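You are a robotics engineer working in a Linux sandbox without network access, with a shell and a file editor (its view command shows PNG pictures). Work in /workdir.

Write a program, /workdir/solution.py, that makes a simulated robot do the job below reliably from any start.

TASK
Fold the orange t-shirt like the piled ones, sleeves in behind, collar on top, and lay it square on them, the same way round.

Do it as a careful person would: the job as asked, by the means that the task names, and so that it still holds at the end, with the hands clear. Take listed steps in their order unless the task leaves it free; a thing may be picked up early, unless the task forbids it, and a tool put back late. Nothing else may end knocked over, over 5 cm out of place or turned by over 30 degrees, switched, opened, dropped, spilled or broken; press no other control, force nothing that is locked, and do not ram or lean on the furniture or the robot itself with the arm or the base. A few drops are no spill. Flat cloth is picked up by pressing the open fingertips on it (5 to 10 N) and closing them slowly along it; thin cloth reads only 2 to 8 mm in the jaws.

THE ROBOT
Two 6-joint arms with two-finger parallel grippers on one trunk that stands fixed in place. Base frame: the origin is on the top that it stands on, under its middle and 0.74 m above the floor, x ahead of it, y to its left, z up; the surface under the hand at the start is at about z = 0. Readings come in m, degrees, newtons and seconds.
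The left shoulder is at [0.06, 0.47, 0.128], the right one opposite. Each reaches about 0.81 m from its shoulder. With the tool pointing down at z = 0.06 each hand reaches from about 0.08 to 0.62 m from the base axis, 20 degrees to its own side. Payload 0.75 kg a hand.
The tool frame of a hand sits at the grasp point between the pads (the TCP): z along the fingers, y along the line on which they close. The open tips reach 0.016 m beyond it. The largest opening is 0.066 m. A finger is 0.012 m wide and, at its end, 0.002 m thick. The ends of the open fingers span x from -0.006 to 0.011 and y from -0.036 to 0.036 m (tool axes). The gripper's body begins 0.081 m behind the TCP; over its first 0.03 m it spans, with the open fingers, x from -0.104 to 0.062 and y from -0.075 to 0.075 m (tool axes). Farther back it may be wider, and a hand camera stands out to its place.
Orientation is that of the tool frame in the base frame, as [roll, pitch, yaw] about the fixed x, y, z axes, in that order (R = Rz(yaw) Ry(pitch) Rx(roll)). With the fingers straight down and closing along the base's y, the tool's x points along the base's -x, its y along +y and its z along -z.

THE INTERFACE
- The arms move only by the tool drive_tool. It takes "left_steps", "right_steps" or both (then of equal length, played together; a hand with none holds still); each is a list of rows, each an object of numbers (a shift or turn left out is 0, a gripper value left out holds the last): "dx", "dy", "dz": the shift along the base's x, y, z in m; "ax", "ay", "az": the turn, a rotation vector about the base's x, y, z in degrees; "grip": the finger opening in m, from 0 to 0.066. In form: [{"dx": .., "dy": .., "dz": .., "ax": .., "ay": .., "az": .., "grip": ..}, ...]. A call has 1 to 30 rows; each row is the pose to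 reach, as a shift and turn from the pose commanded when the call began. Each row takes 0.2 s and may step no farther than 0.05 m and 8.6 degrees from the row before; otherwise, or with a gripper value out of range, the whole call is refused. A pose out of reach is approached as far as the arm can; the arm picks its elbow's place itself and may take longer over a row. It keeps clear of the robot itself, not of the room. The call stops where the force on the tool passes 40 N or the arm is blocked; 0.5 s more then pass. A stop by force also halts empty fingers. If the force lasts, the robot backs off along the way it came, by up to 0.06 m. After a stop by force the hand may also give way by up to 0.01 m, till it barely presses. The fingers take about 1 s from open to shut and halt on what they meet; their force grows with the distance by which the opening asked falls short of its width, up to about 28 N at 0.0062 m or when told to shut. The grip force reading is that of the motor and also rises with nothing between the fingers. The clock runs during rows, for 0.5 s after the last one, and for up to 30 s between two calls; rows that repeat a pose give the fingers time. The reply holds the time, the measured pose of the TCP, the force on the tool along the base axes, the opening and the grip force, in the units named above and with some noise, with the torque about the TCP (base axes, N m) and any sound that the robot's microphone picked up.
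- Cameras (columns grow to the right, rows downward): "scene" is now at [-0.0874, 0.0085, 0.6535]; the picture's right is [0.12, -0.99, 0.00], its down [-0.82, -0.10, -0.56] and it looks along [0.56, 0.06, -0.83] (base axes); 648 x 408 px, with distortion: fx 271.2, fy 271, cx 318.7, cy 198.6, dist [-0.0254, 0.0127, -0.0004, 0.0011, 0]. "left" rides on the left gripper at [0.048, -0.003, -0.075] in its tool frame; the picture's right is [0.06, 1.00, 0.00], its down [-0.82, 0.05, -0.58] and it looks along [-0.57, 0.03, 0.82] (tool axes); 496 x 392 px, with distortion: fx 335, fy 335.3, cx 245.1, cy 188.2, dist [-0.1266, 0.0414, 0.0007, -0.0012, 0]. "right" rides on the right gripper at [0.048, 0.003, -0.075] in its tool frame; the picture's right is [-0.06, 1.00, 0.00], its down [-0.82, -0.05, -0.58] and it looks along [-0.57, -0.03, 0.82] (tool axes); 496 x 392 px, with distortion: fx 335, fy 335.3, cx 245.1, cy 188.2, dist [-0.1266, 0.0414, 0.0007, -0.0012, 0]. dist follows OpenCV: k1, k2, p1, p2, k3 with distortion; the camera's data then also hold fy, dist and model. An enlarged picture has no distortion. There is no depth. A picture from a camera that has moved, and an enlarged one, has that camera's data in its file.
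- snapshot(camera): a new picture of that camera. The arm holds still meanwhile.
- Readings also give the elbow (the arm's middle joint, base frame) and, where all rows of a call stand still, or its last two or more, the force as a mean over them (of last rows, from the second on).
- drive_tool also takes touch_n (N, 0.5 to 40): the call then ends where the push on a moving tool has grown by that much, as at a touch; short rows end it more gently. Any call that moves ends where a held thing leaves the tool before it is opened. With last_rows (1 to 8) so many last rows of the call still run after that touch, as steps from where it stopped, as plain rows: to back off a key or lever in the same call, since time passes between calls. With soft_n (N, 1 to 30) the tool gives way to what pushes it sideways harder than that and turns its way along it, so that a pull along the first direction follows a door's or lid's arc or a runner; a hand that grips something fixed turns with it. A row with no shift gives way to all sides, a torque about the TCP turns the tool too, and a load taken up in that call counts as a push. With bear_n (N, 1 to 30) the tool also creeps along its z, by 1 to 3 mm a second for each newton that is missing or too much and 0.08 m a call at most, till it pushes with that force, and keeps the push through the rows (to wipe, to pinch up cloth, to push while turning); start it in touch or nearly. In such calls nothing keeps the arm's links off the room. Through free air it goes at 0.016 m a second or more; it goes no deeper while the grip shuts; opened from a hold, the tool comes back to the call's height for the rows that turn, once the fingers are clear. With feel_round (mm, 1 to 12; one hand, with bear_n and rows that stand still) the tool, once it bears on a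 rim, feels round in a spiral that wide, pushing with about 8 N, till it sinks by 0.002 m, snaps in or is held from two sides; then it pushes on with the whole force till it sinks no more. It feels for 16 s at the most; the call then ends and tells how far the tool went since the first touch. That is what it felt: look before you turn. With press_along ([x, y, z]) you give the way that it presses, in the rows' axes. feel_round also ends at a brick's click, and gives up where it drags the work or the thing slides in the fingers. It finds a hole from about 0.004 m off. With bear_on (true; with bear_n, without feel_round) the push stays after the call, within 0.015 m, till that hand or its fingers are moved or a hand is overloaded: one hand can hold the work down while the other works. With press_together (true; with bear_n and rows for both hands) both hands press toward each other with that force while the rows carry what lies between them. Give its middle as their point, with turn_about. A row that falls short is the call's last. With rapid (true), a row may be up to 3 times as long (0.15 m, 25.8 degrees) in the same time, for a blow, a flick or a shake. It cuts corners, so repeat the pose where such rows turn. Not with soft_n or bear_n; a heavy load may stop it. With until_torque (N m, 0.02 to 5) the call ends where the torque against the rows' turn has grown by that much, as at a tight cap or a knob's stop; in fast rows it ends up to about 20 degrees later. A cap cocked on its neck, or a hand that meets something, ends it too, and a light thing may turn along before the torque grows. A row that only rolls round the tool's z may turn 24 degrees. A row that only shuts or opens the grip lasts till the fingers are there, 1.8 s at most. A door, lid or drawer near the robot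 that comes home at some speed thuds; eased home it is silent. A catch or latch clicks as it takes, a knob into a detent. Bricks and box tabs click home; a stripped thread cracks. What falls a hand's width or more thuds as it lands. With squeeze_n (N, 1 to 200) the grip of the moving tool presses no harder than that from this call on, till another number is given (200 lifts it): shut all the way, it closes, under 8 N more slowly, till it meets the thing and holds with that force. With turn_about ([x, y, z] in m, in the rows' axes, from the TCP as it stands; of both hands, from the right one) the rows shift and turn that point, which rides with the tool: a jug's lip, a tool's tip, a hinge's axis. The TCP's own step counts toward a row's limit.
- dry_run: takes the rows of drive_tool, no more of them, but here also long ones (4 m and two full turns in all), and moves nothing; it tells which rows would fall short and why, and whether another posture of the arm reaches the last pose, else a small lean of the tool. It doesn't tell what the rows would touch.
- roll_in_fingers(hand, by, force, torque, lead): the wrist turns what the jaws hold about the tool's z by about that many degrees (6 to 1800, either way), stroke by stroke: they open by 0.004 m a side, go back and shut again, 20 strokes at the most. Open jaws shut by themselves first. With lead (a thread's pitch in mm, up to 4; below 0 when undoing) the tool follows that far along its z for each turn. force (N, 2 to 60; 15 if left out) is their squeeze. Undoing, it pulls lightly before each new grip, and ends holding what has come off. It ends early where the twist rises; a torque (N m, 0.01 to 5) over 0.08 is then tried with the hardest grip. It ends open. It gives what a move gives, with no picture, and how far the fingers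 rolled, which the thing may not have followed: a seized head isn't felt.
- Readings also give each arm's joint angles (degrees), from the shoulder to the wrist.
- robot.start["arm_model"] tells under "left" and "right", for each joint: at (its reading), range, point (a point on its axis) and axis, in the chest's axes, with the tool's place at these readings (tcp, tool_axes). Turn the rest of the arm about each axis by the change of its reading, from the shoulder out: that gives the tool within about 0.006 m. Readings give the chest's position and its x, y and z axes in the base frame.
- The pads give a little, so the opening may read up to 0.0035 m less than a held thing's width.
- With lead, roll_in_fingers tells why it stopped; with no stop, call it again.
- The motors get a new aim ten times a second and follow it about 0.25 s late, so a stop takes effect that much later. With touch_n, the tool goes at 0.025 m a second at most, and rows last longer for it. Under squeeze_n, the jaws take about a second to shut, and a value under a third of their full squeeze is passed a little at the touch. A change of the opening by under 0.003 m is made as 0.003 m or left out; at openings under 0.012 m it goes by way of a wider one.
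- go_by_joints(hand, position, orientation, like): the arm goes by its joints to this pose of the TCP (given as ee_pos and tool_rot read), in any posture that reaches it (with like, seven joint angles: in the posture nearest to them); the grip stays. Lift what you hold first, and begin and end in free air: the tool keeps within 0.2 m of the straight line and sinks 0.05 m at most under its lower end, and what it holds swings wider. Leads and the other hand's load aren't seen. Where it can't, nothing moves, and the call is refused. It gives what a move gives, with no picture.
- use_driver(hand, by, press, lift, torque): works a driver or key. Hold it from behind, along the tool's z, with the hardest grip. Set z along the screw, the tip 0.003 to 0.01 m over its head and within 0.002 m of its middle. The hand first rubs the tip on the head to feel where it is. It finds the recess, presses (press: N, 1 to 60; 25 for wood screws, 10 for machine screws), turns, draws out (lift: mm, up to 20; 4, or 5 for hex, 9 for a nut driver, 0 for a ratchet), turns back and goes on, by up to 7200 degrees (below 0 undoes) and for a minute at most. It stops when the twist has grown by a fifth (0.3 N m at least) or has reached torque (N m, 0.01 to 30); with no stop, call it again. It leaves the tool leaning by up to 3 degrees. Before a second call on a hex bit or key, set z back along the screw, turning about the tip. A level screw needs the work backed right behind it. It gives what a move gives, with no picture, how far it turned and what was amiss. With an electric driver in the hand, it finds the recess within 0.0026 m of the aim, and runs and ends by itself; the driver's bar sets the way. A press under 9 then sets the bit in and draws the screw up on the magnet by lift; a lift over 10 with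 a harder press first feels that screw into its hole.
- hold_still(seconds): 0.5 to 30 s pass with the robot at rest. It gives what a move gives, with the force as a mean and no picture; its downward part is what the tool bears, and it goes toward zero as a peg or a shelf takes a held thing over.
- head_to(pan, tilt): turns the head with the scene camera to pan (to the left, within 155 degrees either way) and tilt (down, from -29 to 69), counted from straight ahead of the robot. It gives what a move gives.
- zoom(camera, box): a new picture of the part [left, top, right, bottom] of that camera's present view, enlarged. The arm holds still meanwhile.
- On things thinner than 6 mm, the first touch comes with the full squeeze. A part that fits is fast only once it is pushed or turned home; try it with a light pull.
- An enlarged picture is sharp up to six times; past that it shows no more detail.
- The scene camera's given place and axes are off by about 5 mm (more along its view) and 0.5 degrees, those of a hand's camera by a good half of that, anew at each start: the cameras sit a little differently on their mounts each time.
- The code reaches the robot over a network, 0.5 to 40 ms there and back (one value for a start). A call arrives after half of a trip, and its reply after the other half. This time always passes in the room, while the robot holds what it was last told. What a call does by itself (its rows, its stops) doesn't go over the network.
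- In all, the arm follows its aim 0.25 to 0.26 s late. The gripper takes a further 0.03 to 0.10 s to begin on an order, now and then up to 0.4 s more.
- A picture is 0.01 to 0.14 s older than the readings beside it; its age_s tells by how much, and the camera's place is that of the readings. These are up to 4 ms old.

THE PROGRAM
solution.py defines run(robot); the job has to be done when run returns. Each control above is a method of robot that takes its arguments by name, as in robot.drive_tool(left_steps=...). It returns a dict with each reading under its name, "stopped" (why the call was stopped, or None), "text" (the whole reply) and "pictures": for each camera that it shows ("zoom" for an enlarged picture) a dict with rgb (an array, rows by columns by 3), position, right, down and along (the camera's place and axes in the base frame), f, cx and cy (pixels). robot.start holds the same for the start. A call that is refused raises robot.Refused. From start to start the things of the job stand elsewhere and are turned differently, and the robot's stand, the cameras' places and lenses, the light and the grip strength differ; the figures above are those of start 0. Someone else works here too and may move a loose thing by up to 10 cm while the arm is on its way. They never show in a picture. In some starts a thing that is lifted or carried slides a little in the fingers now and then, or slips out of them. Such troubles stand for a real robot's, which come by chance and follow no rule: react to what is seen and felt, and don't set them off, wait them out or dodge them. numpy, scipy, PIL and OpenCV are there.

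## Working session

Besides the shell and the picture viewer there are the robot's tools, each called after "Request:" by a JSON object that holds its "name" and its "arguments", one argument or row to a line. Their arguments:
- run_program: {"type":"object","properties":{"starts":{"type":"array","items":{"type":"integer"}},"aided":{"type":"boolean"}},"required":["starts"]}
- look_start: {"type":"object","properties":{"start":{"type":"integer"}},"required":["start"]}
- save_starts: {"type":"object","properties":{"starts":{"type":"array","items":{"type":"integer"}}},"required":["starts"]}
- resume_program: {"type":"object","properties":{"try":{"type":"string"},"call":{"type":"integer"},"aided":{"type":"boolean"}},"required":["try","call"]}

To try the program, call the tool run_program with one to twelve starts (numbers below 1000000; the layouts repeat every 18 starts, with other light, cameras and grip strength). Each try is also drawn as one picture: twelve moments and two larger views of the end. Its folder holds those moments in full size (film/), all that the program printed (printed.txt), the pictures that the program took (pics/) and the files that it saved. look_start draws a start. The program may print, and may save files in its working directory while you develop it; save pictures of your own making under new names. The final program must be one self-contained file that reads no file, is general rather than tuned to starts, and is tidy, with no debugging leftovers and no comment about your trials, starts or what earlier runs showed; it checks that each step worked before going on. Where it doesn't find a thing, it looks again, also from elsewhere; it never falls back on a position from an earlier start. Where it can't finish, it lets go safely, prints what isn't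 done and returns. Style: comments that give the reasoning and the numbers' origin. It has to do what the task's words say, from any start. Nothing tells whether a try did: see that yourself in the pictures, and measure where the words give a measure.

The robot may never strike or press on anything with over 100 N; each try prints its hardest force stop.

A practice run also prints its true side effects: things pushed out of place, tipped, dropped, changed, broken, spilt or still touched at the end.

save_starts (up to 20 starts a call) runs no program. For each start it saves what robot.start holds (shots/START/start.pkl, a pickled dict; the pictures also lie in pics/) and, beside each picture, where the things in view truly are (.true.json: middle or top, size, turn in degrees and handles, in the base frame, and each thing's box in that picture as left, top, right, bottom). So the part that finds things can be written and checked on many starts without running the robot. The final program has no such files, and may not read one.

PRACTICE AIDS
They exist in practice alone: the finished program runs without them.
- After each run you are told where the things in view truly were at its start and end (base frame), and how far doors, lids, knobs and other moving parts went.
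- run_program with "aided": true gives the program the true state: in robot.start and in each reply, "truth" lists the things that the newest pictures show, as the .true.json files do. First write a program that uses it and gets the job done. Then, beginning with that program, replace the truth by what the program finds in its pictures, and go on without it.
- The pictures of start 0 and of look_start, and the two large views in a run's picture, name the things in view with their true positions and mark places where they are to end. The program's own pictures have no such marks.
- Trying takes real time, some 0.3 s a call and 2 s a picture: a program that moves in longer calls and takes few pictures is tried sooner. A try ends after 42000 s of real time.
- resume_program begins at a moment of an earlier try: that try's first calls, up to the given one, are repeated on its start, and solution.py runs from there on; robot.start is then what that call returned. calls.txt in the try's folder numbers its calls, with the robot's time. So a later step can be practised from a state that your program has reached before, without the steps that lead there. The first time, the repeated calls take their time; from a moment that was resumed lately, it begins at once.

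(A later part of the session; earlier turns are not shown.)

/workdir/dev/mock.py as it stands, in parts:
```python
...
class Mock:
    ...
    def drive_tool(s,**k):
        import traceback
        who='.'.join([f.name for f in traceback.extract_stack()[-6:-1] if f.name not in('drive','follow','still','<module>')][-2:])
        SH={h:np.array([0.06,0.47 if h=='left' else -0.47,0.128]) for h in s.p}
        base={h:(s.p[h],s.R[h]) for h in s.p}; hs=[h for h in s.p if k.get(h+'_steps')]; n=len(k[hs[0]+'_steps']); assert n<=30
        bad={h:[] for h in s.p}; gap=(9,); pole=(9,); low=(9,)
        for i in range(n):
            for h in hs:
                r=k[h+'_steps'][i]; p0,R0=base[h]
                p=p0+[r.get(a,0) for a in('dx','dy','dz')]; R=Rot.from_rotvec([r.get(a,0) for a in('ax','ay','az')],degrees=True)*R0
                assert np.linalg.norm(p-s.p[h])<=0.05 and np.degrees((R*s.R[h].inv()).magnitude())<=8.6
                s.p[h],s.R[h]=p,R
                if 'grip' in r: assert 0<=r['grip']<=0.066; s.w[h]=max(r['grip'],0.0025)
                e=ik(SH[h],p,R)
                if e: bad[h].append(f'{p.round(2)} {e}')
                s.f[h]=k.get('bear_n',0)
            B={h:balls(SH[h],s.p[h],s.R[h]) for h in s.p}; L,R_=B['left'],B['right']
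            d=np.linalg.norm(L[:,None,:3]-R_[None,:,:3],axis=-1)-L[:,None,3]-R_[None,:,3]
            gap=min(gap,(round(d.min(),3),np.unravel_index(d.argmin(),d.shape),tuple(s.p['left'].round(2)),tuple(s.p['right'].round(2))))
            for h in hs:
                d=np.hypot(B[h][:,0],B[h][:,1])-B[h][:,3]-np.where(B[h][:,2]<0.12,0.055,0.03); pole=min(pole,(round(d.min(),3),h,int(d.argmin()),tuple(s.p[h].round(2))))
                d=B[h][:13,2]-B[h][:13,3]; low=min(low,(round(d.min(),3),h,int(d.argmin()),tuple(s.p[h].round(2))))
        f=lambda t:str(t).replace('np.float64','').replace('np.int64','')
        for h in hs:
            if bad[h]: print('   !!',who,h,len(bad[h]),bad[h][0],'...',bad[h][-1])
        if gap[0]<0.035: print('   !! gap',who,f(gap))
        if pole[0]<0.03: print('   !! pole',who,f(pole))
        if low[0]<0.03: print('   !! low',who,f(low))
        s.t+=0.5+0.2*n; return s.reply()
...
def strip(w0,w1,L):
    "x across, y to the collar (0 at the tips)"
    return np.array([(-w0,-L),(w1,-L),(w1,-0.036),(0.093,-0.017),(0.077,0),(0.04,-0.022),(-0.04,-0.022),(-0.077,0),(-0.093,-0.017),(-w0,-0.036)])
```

View /workdir/view/g.png

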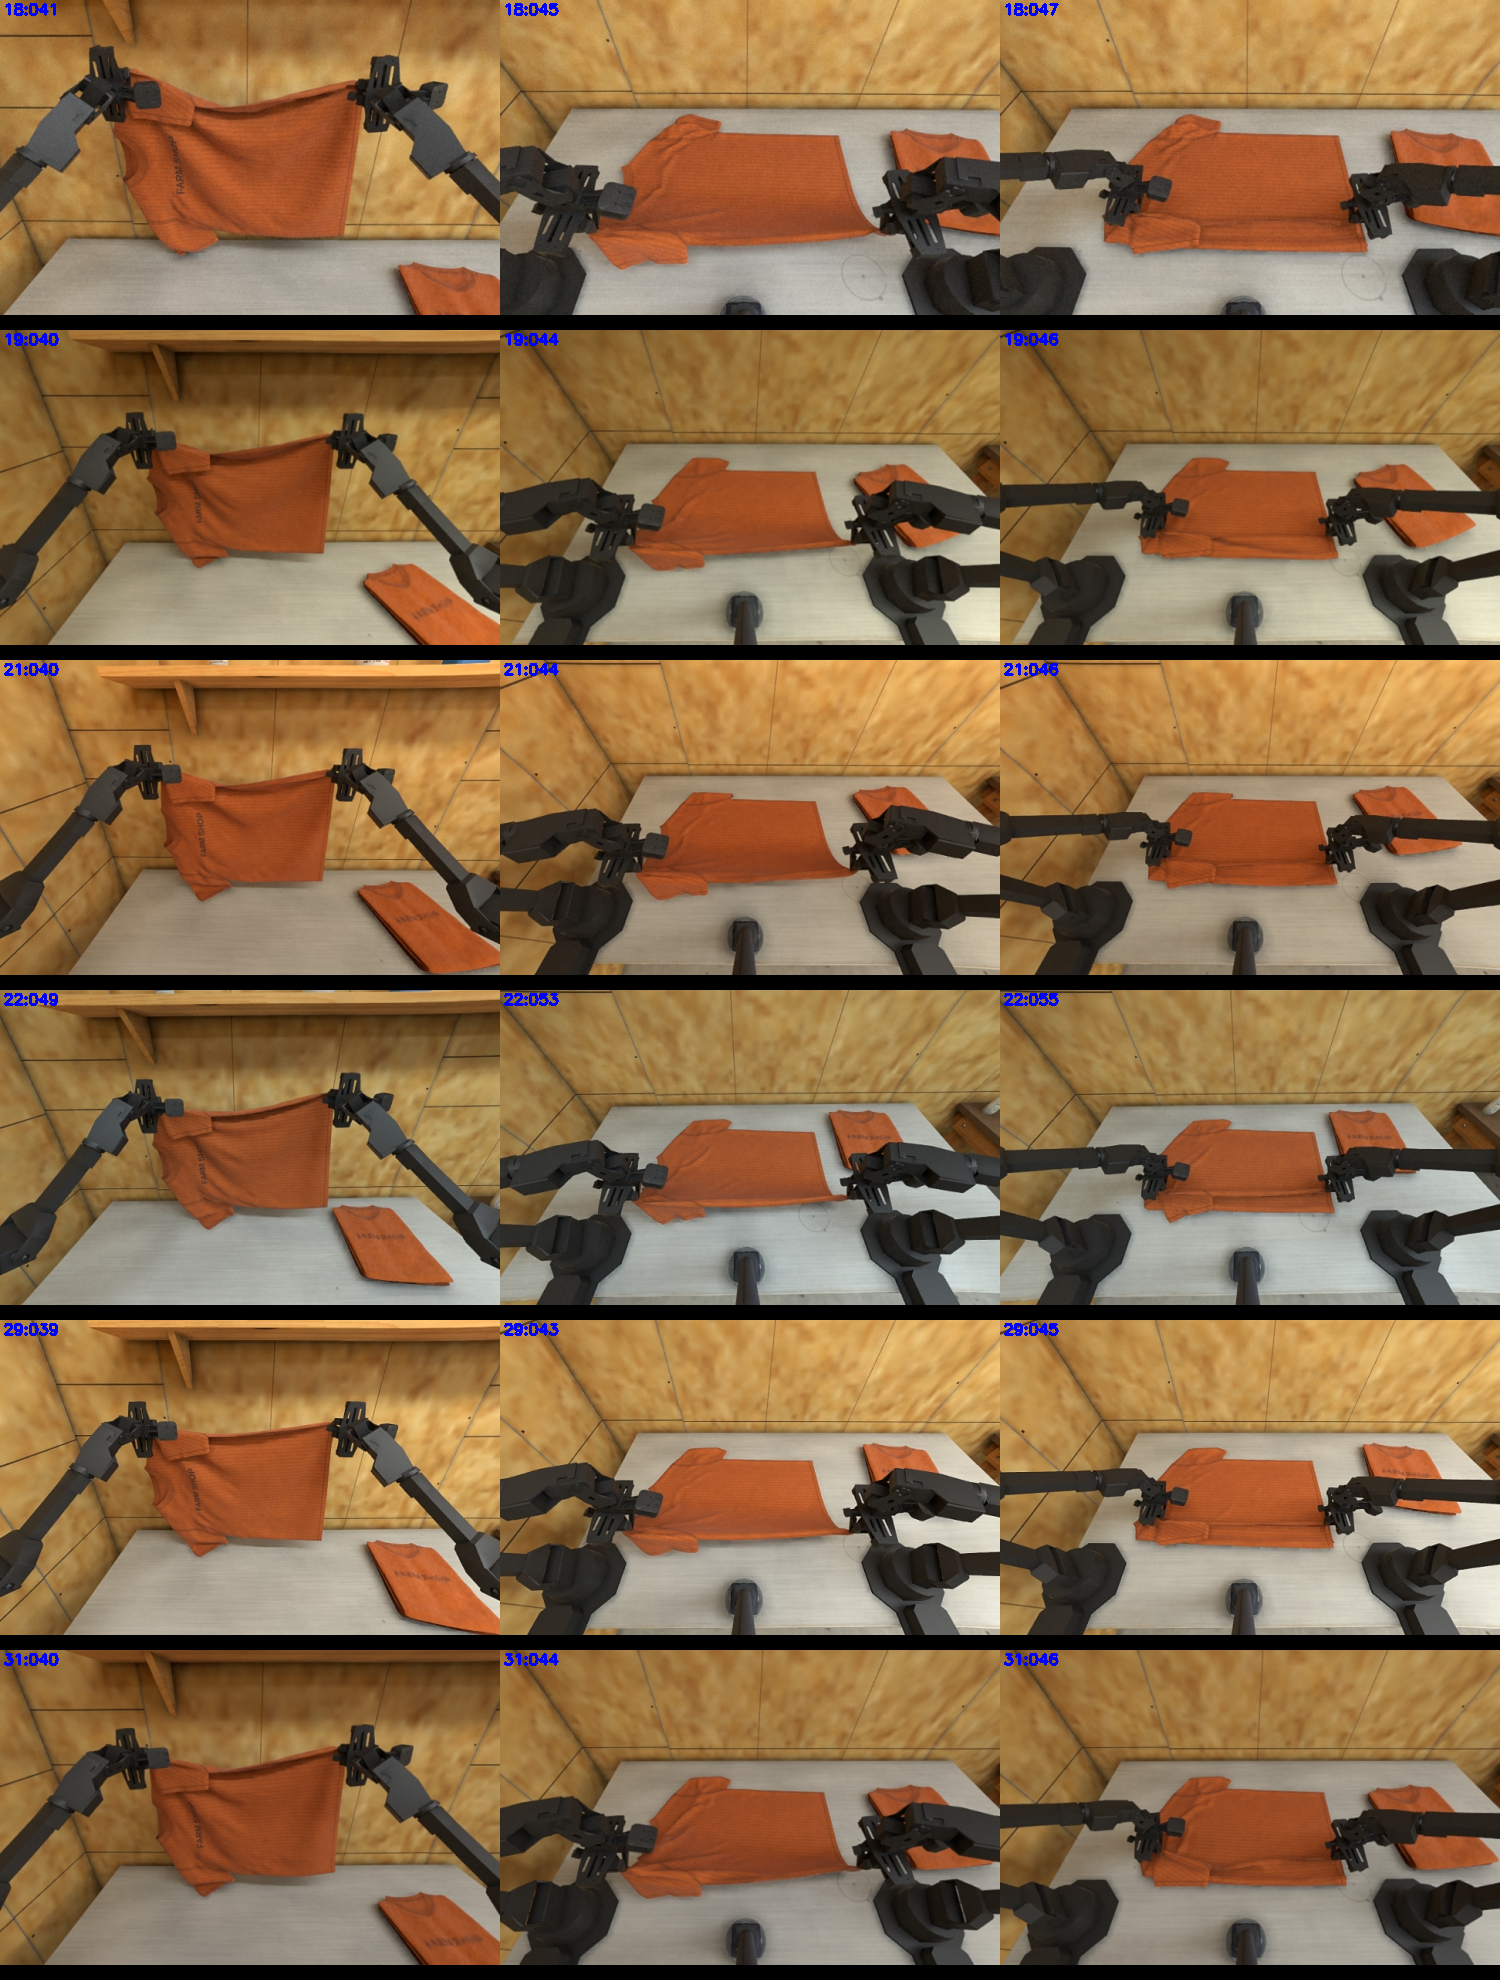

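```bash
cd /workdir; cat > dev/pushes.py <<'E'
import sys,glob,re,numpy as np
F=r'Frame\(\[\s*(\S+)\s+(\S+)\s*\], (\S+)\)'
for r in sorted(glob.glob(f'/workdir/runs/{sys.argv[1]}_*'),key=lambda r:int(re.findall(r'start(\d+)',r)[0])):
    pile=None; pend=None; placed=False; stop=''
    for l in open(r+'/log.txt'):
        if l.startswith('PLACED'): placed=True
        m=re.match('pile '+F+r' (\S+) top '+F+' (.*)',l)
        if m:
            new=np.array([float(v) for v in m.groups()[:3]]); tr=eval(m[8]) if m[8].strip() else []
            if pend:
                h,L,b,exp=pend; e=new-exp
                print(r.split('start')[1].rjust(3),'P' if placed else ' ',h[0],f'L {L:+.2f} b {b:+.1f} from {pile[0]:.3f} {pile[1]:+.3f} {pile[2]:+5.1f} dth exp {exp[2]-pile[2]:+5.1f} got {new[2]-pile[2]:+5.1f} err xy {e[0]:+.3f} {e[1]:+.3f} th {e[2]:+5.1f}',stop, f'| true {[(round(t[0][0]-new[0],3),round(t[0][1]-new[1],3),round(t[1]-new[2])) for t in tr]}')
                pend=None
            pile=new; stop=''
        m=re.match(r'  shove (\w+) (\S+) (\S+) to '+F,l)
        if m: pend=(m[1],float(m[2]),float(m[3]),np.array([float(v) for v in m.groups()[3:]]))
        if 'stopped in' in l: stop='STOP'
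    print()
E
python dev/pushes.py 014 | sed 's/np.float64//g' | cut -c1-190
```

```text
 18   r L +0.19 b +1.0 from 0.388 -0.592  -9.6 dth exp +11.1 got +12.7 err xy +0.003 -0.002 th  +1.6  | true [((-0.009), (-0.002), 0), ((0.008), (-0.005), -2)]
 18   r L +0.24 b +0.2 from 0.404 -0.400  +3.1 dth exp  +2.8 got  +3.9 err xy -0.001 +0.017 th  +1.1  | true []
 18 P l L -0.24 b +1.0 from 0.378 -0.121 +12.2 dth exp  -6.8 got -10.9 err xy -0.009 +0.010 th  -4.1  | true [((-0.01), (-0.027), -3)]
 18 P r L -0.18 b +0.2 from 0.387 -0.229  +1.3 dth exp  -2.0 got  +9.4 err xy +0.029 +0.024 th +11.4  | true [((-0.006), (-0.02), -4), ((0.009), (0.001), -3)]
 18 P r L +0.03 b -1.8 from 0.416 -0.385 +10.7 dth exp  -3.1 got  -5.1 err xy +0.005 +0.021 th  -2.0  | true [((-0.007), (-0.026), -4), ((0.009), (-0.016), -2)]
 18 P r L -0.25 b +1.4 from 0.417 -0.335  +5.6 dth exp -20.4 got -22.3 err xy -0.003 +0.022 th  -1.9  | true [((-0.012), (-0.023), -5), ((0.004), (-0.016), -3)]
 18 P r L -0.03 b -1.0 from 0.393 -0.566 -16.7 dth exp  +1.7 got  +3.1 err xy +0.013 +0.010 th  +1.4  | true [((-0.015), (-0.021), -3), ((0.0), (-0.013), -3)]

 19   r L +0.29 b -2.2 from 0.392 -0.620 +19.0 dth exp -35.9 got -67.2 err xy +0.051 -0.053 th -31.3  | true [((-0.006), (-0.002), 0), ((-0.009), (-0.014), 0)]
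 19   r L -0.06 b -2.2 from 0.438 -0.393 -48.2 dth exp  +7.6 got +13.0 err xy +0.022 +0.002 th  +5.4  | true [((-0.009), (-0.007), 3), ((-0.004), (-0.008), -1)]
 19   r L +0.15 b +2.2 from 0.419 -0.434 -35.2 dth exp +18.9 got +34.3 err xy -0.033 +0.000 th +15.4  | true [((-0.006), (-0.01), 2), ((0.007), (-0.016), -2)]
 19   r L +0.15 b +1.8 from 0.450 -0.300  -0.9 dth exp +15.4 got +25.2 err xy -0.024 -0.009 th  +9.8  | true []
 19   l L -0.04 b +2.0 from 0.408 -0.160 +24.3 dth exp  -5.2 got  -9.7 err xy -0.006 +0.007 th  -4.5  | true []
 19   r L +0.03 b +0.0 from 0.419 -0.195 +14.6 dth exp  +0.0 got  -2.1 err xy +0.002 +0.011 th  -2.1  | true []
 19 P l L -0.27 b +2.0 from 0.407 -0.135 +16.3 dth exp  -8.1 got -10.3 err xy -0.010 +0.030 th  -2.2  | true []
 19 P l L -0.16 b +1.8 from 0.412 -0.174  +6.0 dth exp  -3.6 got  -3.4 err xy -0.001 +0.025 th  +0.2  | true []
 19 P l L -0.15 b +1.6 from 0.413 -0.184  +2.6 dth exp  -3.6 got  -0.2 err xy +0.000 +0.040 th  +3.4 STOP | true []
 19 P l L -0.24 b +0.8 from 0.413 -0.184  +2.4 dth exp  -1.8 got  -0.9 err xy -0.002 +0.026 th  +0.9  | true []
 19 P l L -0.13 b +1.6 from 0.412 -0.198  +1.5 dth exp  -3.2 got  +0.0 err xy +0.000 +0.035 th  +3.2 STOP | true []
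 19 P l L -0.13 b +1.6 from 0.412 -0.198  +1.5 dth exp  -3.2 got  -0.1 err xy +0.000 +0.035 th  +3.1 STOP | true []
 19 P l L -0.13 b +1.6 from 0.412 -0.198  +1.4 dth exp  -3.3 got  +0.2 err xy +0.000 +0.035 th  +3.5 STOP | true []
 19 P l L -0.13 b +1.6 from 0.412 -0.198  +1.6 dth exp  -3.2 got  -0.2 err xy +0.000 +0.035 th  +3.0 STOP | true []
 19 P l L -0.13 b +1.6 from 0.412 -0.198  +1.4 dth exp  -3.2 got  +0.1 err xy +0.000 +0.035 th  +3.3 STOP | true []
 19 P l L -0.13 b +1.6 from 0.412 -0.198  +1.5 dth exp  -3.2 got  +0.0 err xy +0.000 +0.035 th  +3.2 STOP | true []

 20   r L +0.21 b +0.4 from 0.445 -0.597  +0.9 dth exp  +4.9 got  -0.9 err xy +0.021 -0.010 th  -5.8  | true [((-0.007), (0.008), 1), ((0.01), (0.002), -1)]
 20   r L +0.24 b +1.2 from 0.454 -0.397  -0.0 dth exp +16.5 got +18.5 err xy -0.006 -0.003 th  +2.0  | true []
 20 P l L -0.21 b +1.2 from 0.414 -0.160 +18.1 dth exp  -4.8 got  +0.2 err xy -0.019 +0.067 th  +5.0 STOP | true []
 20 P l L -0.22 b +1.2 from 0.414 -0.160 +18.3 dth exp  -4.5 got -13.3 err xy -0.012 -0.001 th  -8.8  | true []
 20 P r L -0.18 b +0.0 from 0.420 -0.223  +5.0 dth exp  +0.0 got  -0.7 err xy +0.003 -0.004 th  -0.7  | true [((-0.011), (0.012), 1), ((0.007), (0.023), 1)]
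 20 P r L -0.19 b +0.0 from 0.439 -0.406  +4.3 dth exp  +0.0 got  -0.1 err xy +0.007 -0.025 th  -0.1  | true [((-0.011), (0.025), 1), ((0.006), (0.037), 0)]
 20 P r L +0.03 b +2.0 from 0.461 -0.625  +4.2 dth exp  +3.5 got  +1.8 err xy +0.000 -0.021 th  -1.7  | true [((-0.011), (0.026), 1), ((0.007), (0.035), -1)]

 21   r L +0.24 b +0.0 from 0.452 -0.652  +7.6 dth exp  +0.0 got  -3.1 err xy +0.019 +0.003 th  -3.1  | true [((-0.002), (0.002), 0), ((0.014), (0.002), -2)]
 21   r L +0.26 b +0.4 from 0.439 -0.411  +4.5 dth exp  +5.8 got  +4.5 err xy +0.005 +0.002 th  -1.3  | true []
 21 P l L -0.25 b +0.4 from 0.410 -0.146 +11.0 dth exp  -2.1 got  -0.7 err xy -0.008 +0.066 th  +1.4 STOP | true []
 21 P l L -0.22 b +0.6 from 0.418 -0.174 +10.3 dth exp  -2.2 got  +1.5 err xy -0.001 -0.001 th  +3.7  | true [((-0.002), (-0.007), 0)]
 21 P r L -0.19 b +1.0 from 0.427 -0.239 +11.8 dth exp -11.2 got -11.7 err xy +0.000 -0.002 th  -0.5  | true [((-0.004), (0.005), 0), ((0.015), (0.01), -1)]
 21 P r L -0.21 b -0.2 from 0.448 -0.435  +0.1 dth exp  +2.4 got  +0.8 err xy -0.002 -0.021 th  -1.6  | true [((-0.002), (0.018), 0), ((0.014), (0.025), -1)]

 22   r L +0.21 b +1.4 from 0.502 -0.532  -2.8 dth exp +16.8 got +26.1 err xy -0.024 -0.014 th  +9.3  | true [((-0.014), (-0.005), 1), ((0.0), (-0.013), -2)]
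 22   r L +0.18 b -0.8 from 0.457 -0.338 +23.3 dth exp  -8.2 got -14.1 err xy +0.024 +0.006 th  -5.9  | true []
 22   r L -0.03 b -1.4 from 0.422 -0.162  +9.2 dth exp  +2.4 got  +3.6 err xy +0.003 +0.013 th  +1.2  | true []
 22   r L +0.03 b +1.2 from 0.430 -0.179 +12.8 dth exp  +2.1 got  +2.6 err xy -0.005 +0.003 th  +0.5  | true []
 22 P l L -0.18 b +0.6 from 0.415 -0.134 +19.2 dth exp  -3.5 got  +0.9 err xy -0.030 +0.095 th  +4.4 STOP | true []
 22 P l L -0.22 b +0.6 from 0.415 -0.135 +20.1 dth exp  -3.6 got  -2.0 err xy -0.032 +0.098 th  +1.6 STOP | true []
 22 P l L -0.22 b +0.4 from 0.416 -0.136 +18.1 dth exp  -2.4 got  -2.4 err xy -0.006 +0.001 th  +0.0  | true []
 22 P r L -0.30 b +0.6 from 0.440 -0.235 +15.7 dth exp -10.3 got  -8.9 err xy +0.011 +0.018 th  +1.4  | true [((-0.014), (-0.017), -2), ((-0.003), (-0.005), -4)]

 23   r L -0.15 b +0.0 from 0.380 -0.395  +3.7 dth exp  +0.0 got  -2.9 err xy -0.006 +0.017 th  -2.9  | true [((-0.014), (-0.014), 0), ((0.006), (-0.008), -1)]
 23   r L +0.21 b +0.0 from 0.383 -0.532  +0.7 dth exp  +0.0 got  -9.4 err xy +0.029 +0.009 th  -9.4  | true [((-0.014), (-0.008), 0), ((0.004), (-0.02), 1)]
 23   r L +0.17 b +2.2 from 0.410 -0.313  -8.7 dth exp +20.8 got +35.3 err xy -0.035 -0.026 th +14.5  | true []
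 23   r L -0.07 b +2.0 from 0.370 -0.175 +26.6 dth exp  -8.5 got  -9.9 err xy -0.015 +0.021 th  -1.4  | true [((-0.01), (-0.016), -1)]
 23   r L -0.03 b +1.8 from 0.384 -0.223 +16.7 dth exp  -3.1 got  -2.6 err xy -0.004 +0.022 th  +0.5  | true [((-0.011), (-0.016), -1)]
 23   r L +0.06 b -2.0 from 0.388 -0.230 +14.1 dth exp  -6.8 got -16.9 err xy +0.019 +0.009 th -10.1  | true []
 23   r L -0.04 b -1.8 from 0.395 -0.162  -2.8 dth exp  +4.6 got  +7.3 err xy +0.009 +0.023 th  +2.7  | true []
 23   r L +0.03 b +1.6 from 0.403 -0.184  +4.5 dth exp  +2.7 got  +5.3 err xy -0.011 +0.013 th  +2.6  | true []
 23 P l L -0.15 b +2.2 from 0.384 -0.120 +13.2 dth exp -10.1 got -16.1 err xy -0.005 +0.034 th  -6.0  | true []
 23 P l L -0.22 b -0.2 from 0.390 -0.165  -2.9 dth exp  +1.1 got  +8.0 err xy +0.004 +0.021 th  +6.9  | true [((-0.013), (-0.025), -3), ((0.006), (-0.015), -2)]
 23 P r L -0.15 b +1.0 from 0.390 -0.239  +5.1 dth exp  -8.6 got  -9.4 err xy +0.001 +0.025 th  -0.8  | true [((-0.016), (-0.02), -3), ((0.005), (-0.02), -2)]
 23 P r L -0.03 b -1.0 from 0.393 -0.364  -4.3 dth exp  +1.7 got  +3.1 err xy +0.003 +0.021 th  +1.4  | true [((-0.015), (-0.019), -4), ((0.006), (-0.015), -3)]
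 23 P r L -0.03 b +1.8 from 0.394 -0.373  -1.2 dth exp  -3.1 got  -3.3 err xy +0.003 +0.024 th  -0.2  | true [((-0.016), (-0.019), -2), ((0.004), (-0.016), 0)]

 25   r L +0.21 b -1.0 from 0.456 -0.621 +19.3 dth exp -12.0 got -18.4 err xy +0.019 -0.002 th  -6.4  | true [((-0.015), (0.0), 0), ((0.002), (-0.005), -2)]
 25   r L +0.26 b +0.6 from 0.427 -0.419  +0.9 dth exp  +8.8 got +10.8 err xy -0.008 +0.011 th  +2.0  | true []
 25 P l L -0.24 b +0.8 from 0.390 -0.131 +13.7 dth exp  -5.0 got  -5.7 err xy -0.007 +0.021 th  -0.7  | true [((-0.009), (-0.027), -1)]
 25 P r L -0.21 b +0.2 from 0.405 -0.218  +8.0 dth exp  -2.5 got  +1.5 err xy +0.012 +0.021 th  +4.0  | true [((-0.011), (-0.022), -2), ((0.001), (-0.005), -4)]
 25 P r L -0.09 b +1.8 from 0.442 -0.406  +9.5 dth exp  -9.3 got -16.8 err xy -0.009 +0.012 th  -7.5  | true [((-0.021), (-0.02), -2), ((-0.006), (-0.019), -3)]
 25 P r L -0.15 b -2.2 from 0.441 -0.484  -7.3 dth exp +18.9 got +30.9 err xy +0.026 +0.028 th +12.0  | true [((-0.008), (-0.021), -1), ((-0.002), (-0.016), -3)]

 29   r L +0.29 b +1.0 from 0.468 -0.665  -9.0 dth exp +16.3 got +17.4 err xy +0.004 +0.005 th  +1.1  | true [((-0.014), (-0.005), 0), ((0.002), (0.0), -2)]
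 29   r L +0.23 b +0.6 from 0.476 -0.376  +8.4 dth exp  +7.8 got  +3.0 err xy +0.015 +0.005 th  -4.8  | true []
 29   l L -0.10 b -0.4 from 0.443 -0.151 +11.4 dth exp  +1.9 got  +4.5 err xy +0.003 +0.002 th  +2.6  | true []
 29   r L +0.09 b +0.2 from 0.464 -0.232 +15.9 dth exp  +1.0 got  -0.9 err xy -0.001 +0.015 th  -1.9  | true []
 29   r L -0.03 b -2.0 from 0.437 -0.131 +15.0 dth exp  +3.4 got  +2.8 err xy +0.001 +0.013 th  -0.6  | true []
 29 P l L -0.27 b +1.6 from 0.444 -0.138 +22.9 dth exp  -6.5 got -10.8 err xy -0.013 +0.018 th  -4.3  | true []
 29 P l L -0.22 b +0.8 from 0.455 -0.186 +12.1 dth exp  -1.6 got  +0.0 err xy -0.004 +0.009 th  +1.6  | true []
 29 P l L -0.24 b +1.0 from 0.458 -0.211 +12.1 dth exp  -2.3 got  -1.6 err xy -0.008 +0.038 th  +0.7 STOP | true []
 29 P l L -0.21 b +0.8 from 0.458 -0.212 +10.5 dth exp  -1.8 got  +1.4 err xy -0.007 +0.041 th  +3.2 STOP | true []
 29 P l L -0.24 b +0.8 from 0.458 -0.210 +11.9 dth exp  -1.8 got  -0.5 err xy -0.008 +0.040 th  +1.3 STOP | true []
 29 P l L -0.25 b +0.8 from 0.458 -0.210 +11.4 dth exp  -1.6 got  -0.3 err xy -0.007 +0.033 th  +1.3 STOP | true []
 29 P l L -0.21 b +0.8 from 0.458 -0.212 +11.1 dth exp  -1.8 got  -0.2 err xy -0.007 +0.040 th  +1.6 STOP | true []
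 29 P l L -0.21 b +0.8 from 0.458 -0.212 +10.9 dth exp  -1.9 got  -0.6 err xy -0.007 +0.039 th  +1.3 STOP | true []
 29 P l L -0.21 b +0.8 from 0.458 -0.212 +10.3 dth exp  -1.9 got  +1.4 err xy -0.007 +0.041 th  +3.3 STOP | true []
 29 P l L -0.22 b +0.8 from 0.458 -0.210 +11.7 dth exp  -1.6 got  +0.4 err xy -0.007 +0.034 th  +2.0 STOP | true []


 31   r L +0.19 b -1.8 from 0.376 -0.639  +5.7 dth exp -20.1 got -35.5 err xy +0.049 -0.029 th -15.4  | true [((-0.012), (0.0), 0), ((-0.007), (-0.008), -2)]
 31   r L -0.06 b -2.2 from 0.440 -0.475 -29.8 dth exp  +7.6 got +13.8 err xy +0.019 +0.012 th  +6.2  | true [((-0.006), (-0.003), 1), ((0.003), (-0.004), -3)]
 31   r L +0.18 b +1.8 from 0.433 -0.517 -16.0 dth exp +18.6 got +35.0 err xy -0.029 -0.019 th +16.4  | true [((-0.003), (-0.001), 1), ((0.008), (-0.006), -3)]
 31   r L +0.19 b -1.0 from 0.425 -0.358 +19.0 dth exp -11.1 got -14.8 err xy +0.014 +0.018 th  -3.7  | true []
 31 P l L -0.22 b +0.8 from 0.393 -0.137  +5.1 dth exp  -4.3 got  -4.3 err xy +0.000 +0.022 th  +0.0  | true []
 31 P r L -0.22 b +0.4 from 0.398 -0.210  +0.8 dth exp  -5.1 got  +3.8 err xy +0.030 +0.014 th  +8.9  | true [((-0.004), (-0.007), 0), ((0.008), (0.002), -3)]
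 31 P r L -0.15 b +2.2 from 0.421 -0.421  +4.6 dth exp -18.9 got -31.5 err xy -0.015 +0.021 th -12.6  | true [((-0.014), (-0.011), 0), ((-0.004), (-0.003), -3)]
 31 P r L +0.06 b +2.0 from 0.393 -0.548 -26.9 dth exp  +6.9 got +15.4 err xy -0.020 -0.002 th  +8.5  | true [((-0.011), (-0.01), 0), ((0.003), (-0.011), -6)]
 31 P r L -0.15 b -1.4 from 0.397 -0.495 -11.5 dth exp +12.1 got +26.4 err xy +0.041 +0.021 th +14.3  | true [((-0.005), (-0.006), 2), ((0.008), (0.001), -3)]
 31 P r L +0.27 b -1.0 from 0.424 -0.623 +14.9 dth exp -15.4 got -17.6 err xy +0.028 +0.008 th  -2.2  | true [((-0.007), (-0.013), 0), ((0.008), (-0.03), -5)]
 31 P r L -0.16 b +1.0 from 0.419 -0.348  -2.7 dth exp  -9.4 got  -7.2 err xy +0.013 +0.007 th  +2.2  | true [((-0.01), (-0.007), 0), ((0.004), (-0.004), -4)]
 31 P r L -0.19 b -0.4 from 0.410 -0.504  -9.9 dth exp  +4.5 got +13.3 err xy +0.030 -0.003 th  +8.8  | true [((-0.007), (-0.005), 2), ((0.008), (0.005), -2)]
 31 P r L +0.30 b +0.4 from 0.414 -0.700  +3.4 dth exp  +6.8 got +15.7 err xy -0.012 +0.001 th  +8.9  | true [((-0.003), (-0.007), -1), ((0.013), (-0.011), -5)]
 31 P r L -0.19 b +2.2 from 0.367 -0.401 +19.1 dth exp -24.6 got -44.3 err xy -0.029 +0.032 th -19.7  | true [((-0.02), (-0.007), -1), ((-0.002), (0.0), 0)]


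 35   r L +0.19 b +0.6 from 0.349 -0.622 -18.2 dth exp  +6.7 got  +7.2 err xy +0.000 +0.012 th  +0.5  | true [((-0.006), (0.0), 0), ((0.008), (-0.008), -2)]
 35   r L +0.26 b +1.6 from 0.399 -0.422 -11.0 dth exp +23.3 got +37.6 err xy -0.028 -0.022 th +14.3  | true []
 35   r L -0.09 b +1.6 from 0.368 -0.191 +26.6 dth exp  -8.3 got -11.4 err xy -0.003 -0.002 th  -3.1  | true [((-0.004), (-0.003), 2), ((0.01), (0.003), -1)]
 35   r L +0.10 b -1.2 from 0.399 -0.276 +15.2 dth exp  -7.2 got -17.5 err xy +0.025 +0.004 th -10.3  | true []
 35   r L -0.03 b -2.0 from 0.403 -0.169  -2.3 dth exp  +3.5 got  +7.1 err xy +0.009 -0.003 th  +3.6  | true []
 35   r L +0.04 b +1.6 from 0.411 -0.202  +4.8 dth exp  +4.1 got  +5.8 err xy -0.002 -0.003 th  +1.7  | true []
 35 P l L -0.25 b +1.2 from 0.400 -0.138 +10.0 dth exp  -5.9 got  -6.0 err xy -0.010 +0.046 th  -0.1 STOP | true []
 35 P l L -0.22 b +0.8 from 0.401 -0.176  +4.0 dth exp  -2.5 got  -3.4 err xy -0.002 +0.021 th  -0.9  | true []
 35 P r L -0.16 b +0.4 from 0.401 -0.210  +0.6 dth exp  -3.8 got  +0.8 err xy +0.011 +0.017 th  +4.6  | true [((-0.004), (-0.024), 0), ((0.01), (-0.019), -1)]
 35 P r L -0.27 b +1.6 from 0.408 -0.358  +1.4 dth exp -24.8 got +47.3 err xy -0.021 +0.031 th +72.1  | true [((-0.007), (-0.012), -86), ((0.002), (-0.009), -87)]
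 35 P r L -0.16 b +2.2 from 0.336 -0.590 +48.7 dth exp -20.8 got -86.6 err xy -0.076 +0.115 th -65.8 STOP | true [((-0.014), (-0.026), -4), ((-0.007), (-0.025), -5)]
 35 P r L +0.04 b +1.8 from 0.362 -0.603 -37.9 dth exp  +4.6 got +10.8 err xy +0.011 +0.040 th  +6.2  | true [((-0.013), (-0.023), -4), ((-0.005), (-0.02), -6)]
 35 P r L -0.10 b -0.6 from 0.399 -0.527 -27.1 dth exp  +3.6 got +11.5 err xy +0.025 +0.018 th  +7.9  | true [((-0.009), (-0.027), -4), ((0.002), (-0.02), -6)]
```

```bash
cd /workdir; python dev/ph.py 014 18,19,20,21,22,23,25,29,31,35 380 'place.carry' scene 130,20,560,330 0,1 2; grep -A1 PLACED runs/014_*/log.txt | grep top_z | sed 's/runs.014_//; s/.log.txt-//' | cut -c1-140
```

```text
start18   top_z 0.079 neck [0.16, 0.032] corners [[0.13, 0.17], [-0.181, 0.135], [-0.172, -0.116], [0.138, -0.14]] own [[0.134, 0.076], [0.1
start19   top_z 0.076 neck [0.168, 0.029] corners [[0.145, 0.158], [-0.168, 0.133], [-0.167, -0.151], [0.145, -0.168]] own [[0.14, 0.077], [
start20   top_z 0.071 neck [0.179, -0.008] corners [[0.165, 0.151], [-0.162, 0.144], [-0.17, -0.144], [0.145, -0.163]] own [[0.131, 0.064], 
start21   top_z 0.077 neck [0.183, -0.009] corners [[0.161, 0.149], [-0.159, 0.14], [-0.156, -0.161], [0.156, -0.172]] own [[0.135, 0.058], 
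start22   top_z 0.077 neck [0.174, 0.018] corners [[0.154, 0.144], [-0.164, 0.125], [-0.174, -0.123], [0.154, -0.143]] own [[0.14, 0.103], [
start23   top_z 0.078 neck [0.161, 0.024] corners [[0.133, 0.163], [-0.179, 0.127], [-0.178, -0.136], [0.149, -0.136]] own [[0.126, 0.063], 
start25   top_z 0.075 neck [0.173, -0.0] corners [[0.142, 0.166], [-0.176, 0.145], [-0.168, -0.143], [0.148, -0.158]] own [[0.117, 0.086], [
start29   top_z 0.077 neck [0.17, -0.022] corners [[0.158, 0.131], [-0.172, 0.127], [-0.192, -0.141], [0.138, -0.168]] own [[0.143, 0.109], 
start30   top_z 0.099 neck [-0.057, 0.836] corners [[-0.09, 1.069], [-0.189, 0.713], [0.046, 0.666], [0.184, 1.146]] own [[0.149, 0.964], [-
start31   top_z 0.079 neck [0.177, 0.022] corners [[0.162, 0.156], [-0.174, 0.142], [-0.174, -0.116], [0.145, -0.156]] own [[0.119, 0.06], [
start33   top_z 0.11 neck [-0.28, 0.788] corners [[-0.387, 0.998], [-0.363, 0.616], [-0.144, 0.645], [-0.155, 1.161]] own [[-0.125, 0.974], 
start35   top_z 0.072 neck [0.179, 0.008] corners [[0.169, 0.14], [-0.174, 0.147], [-0.154, -0.138], [0.156, -0.161]] own [[0.111, 0.097], [
```

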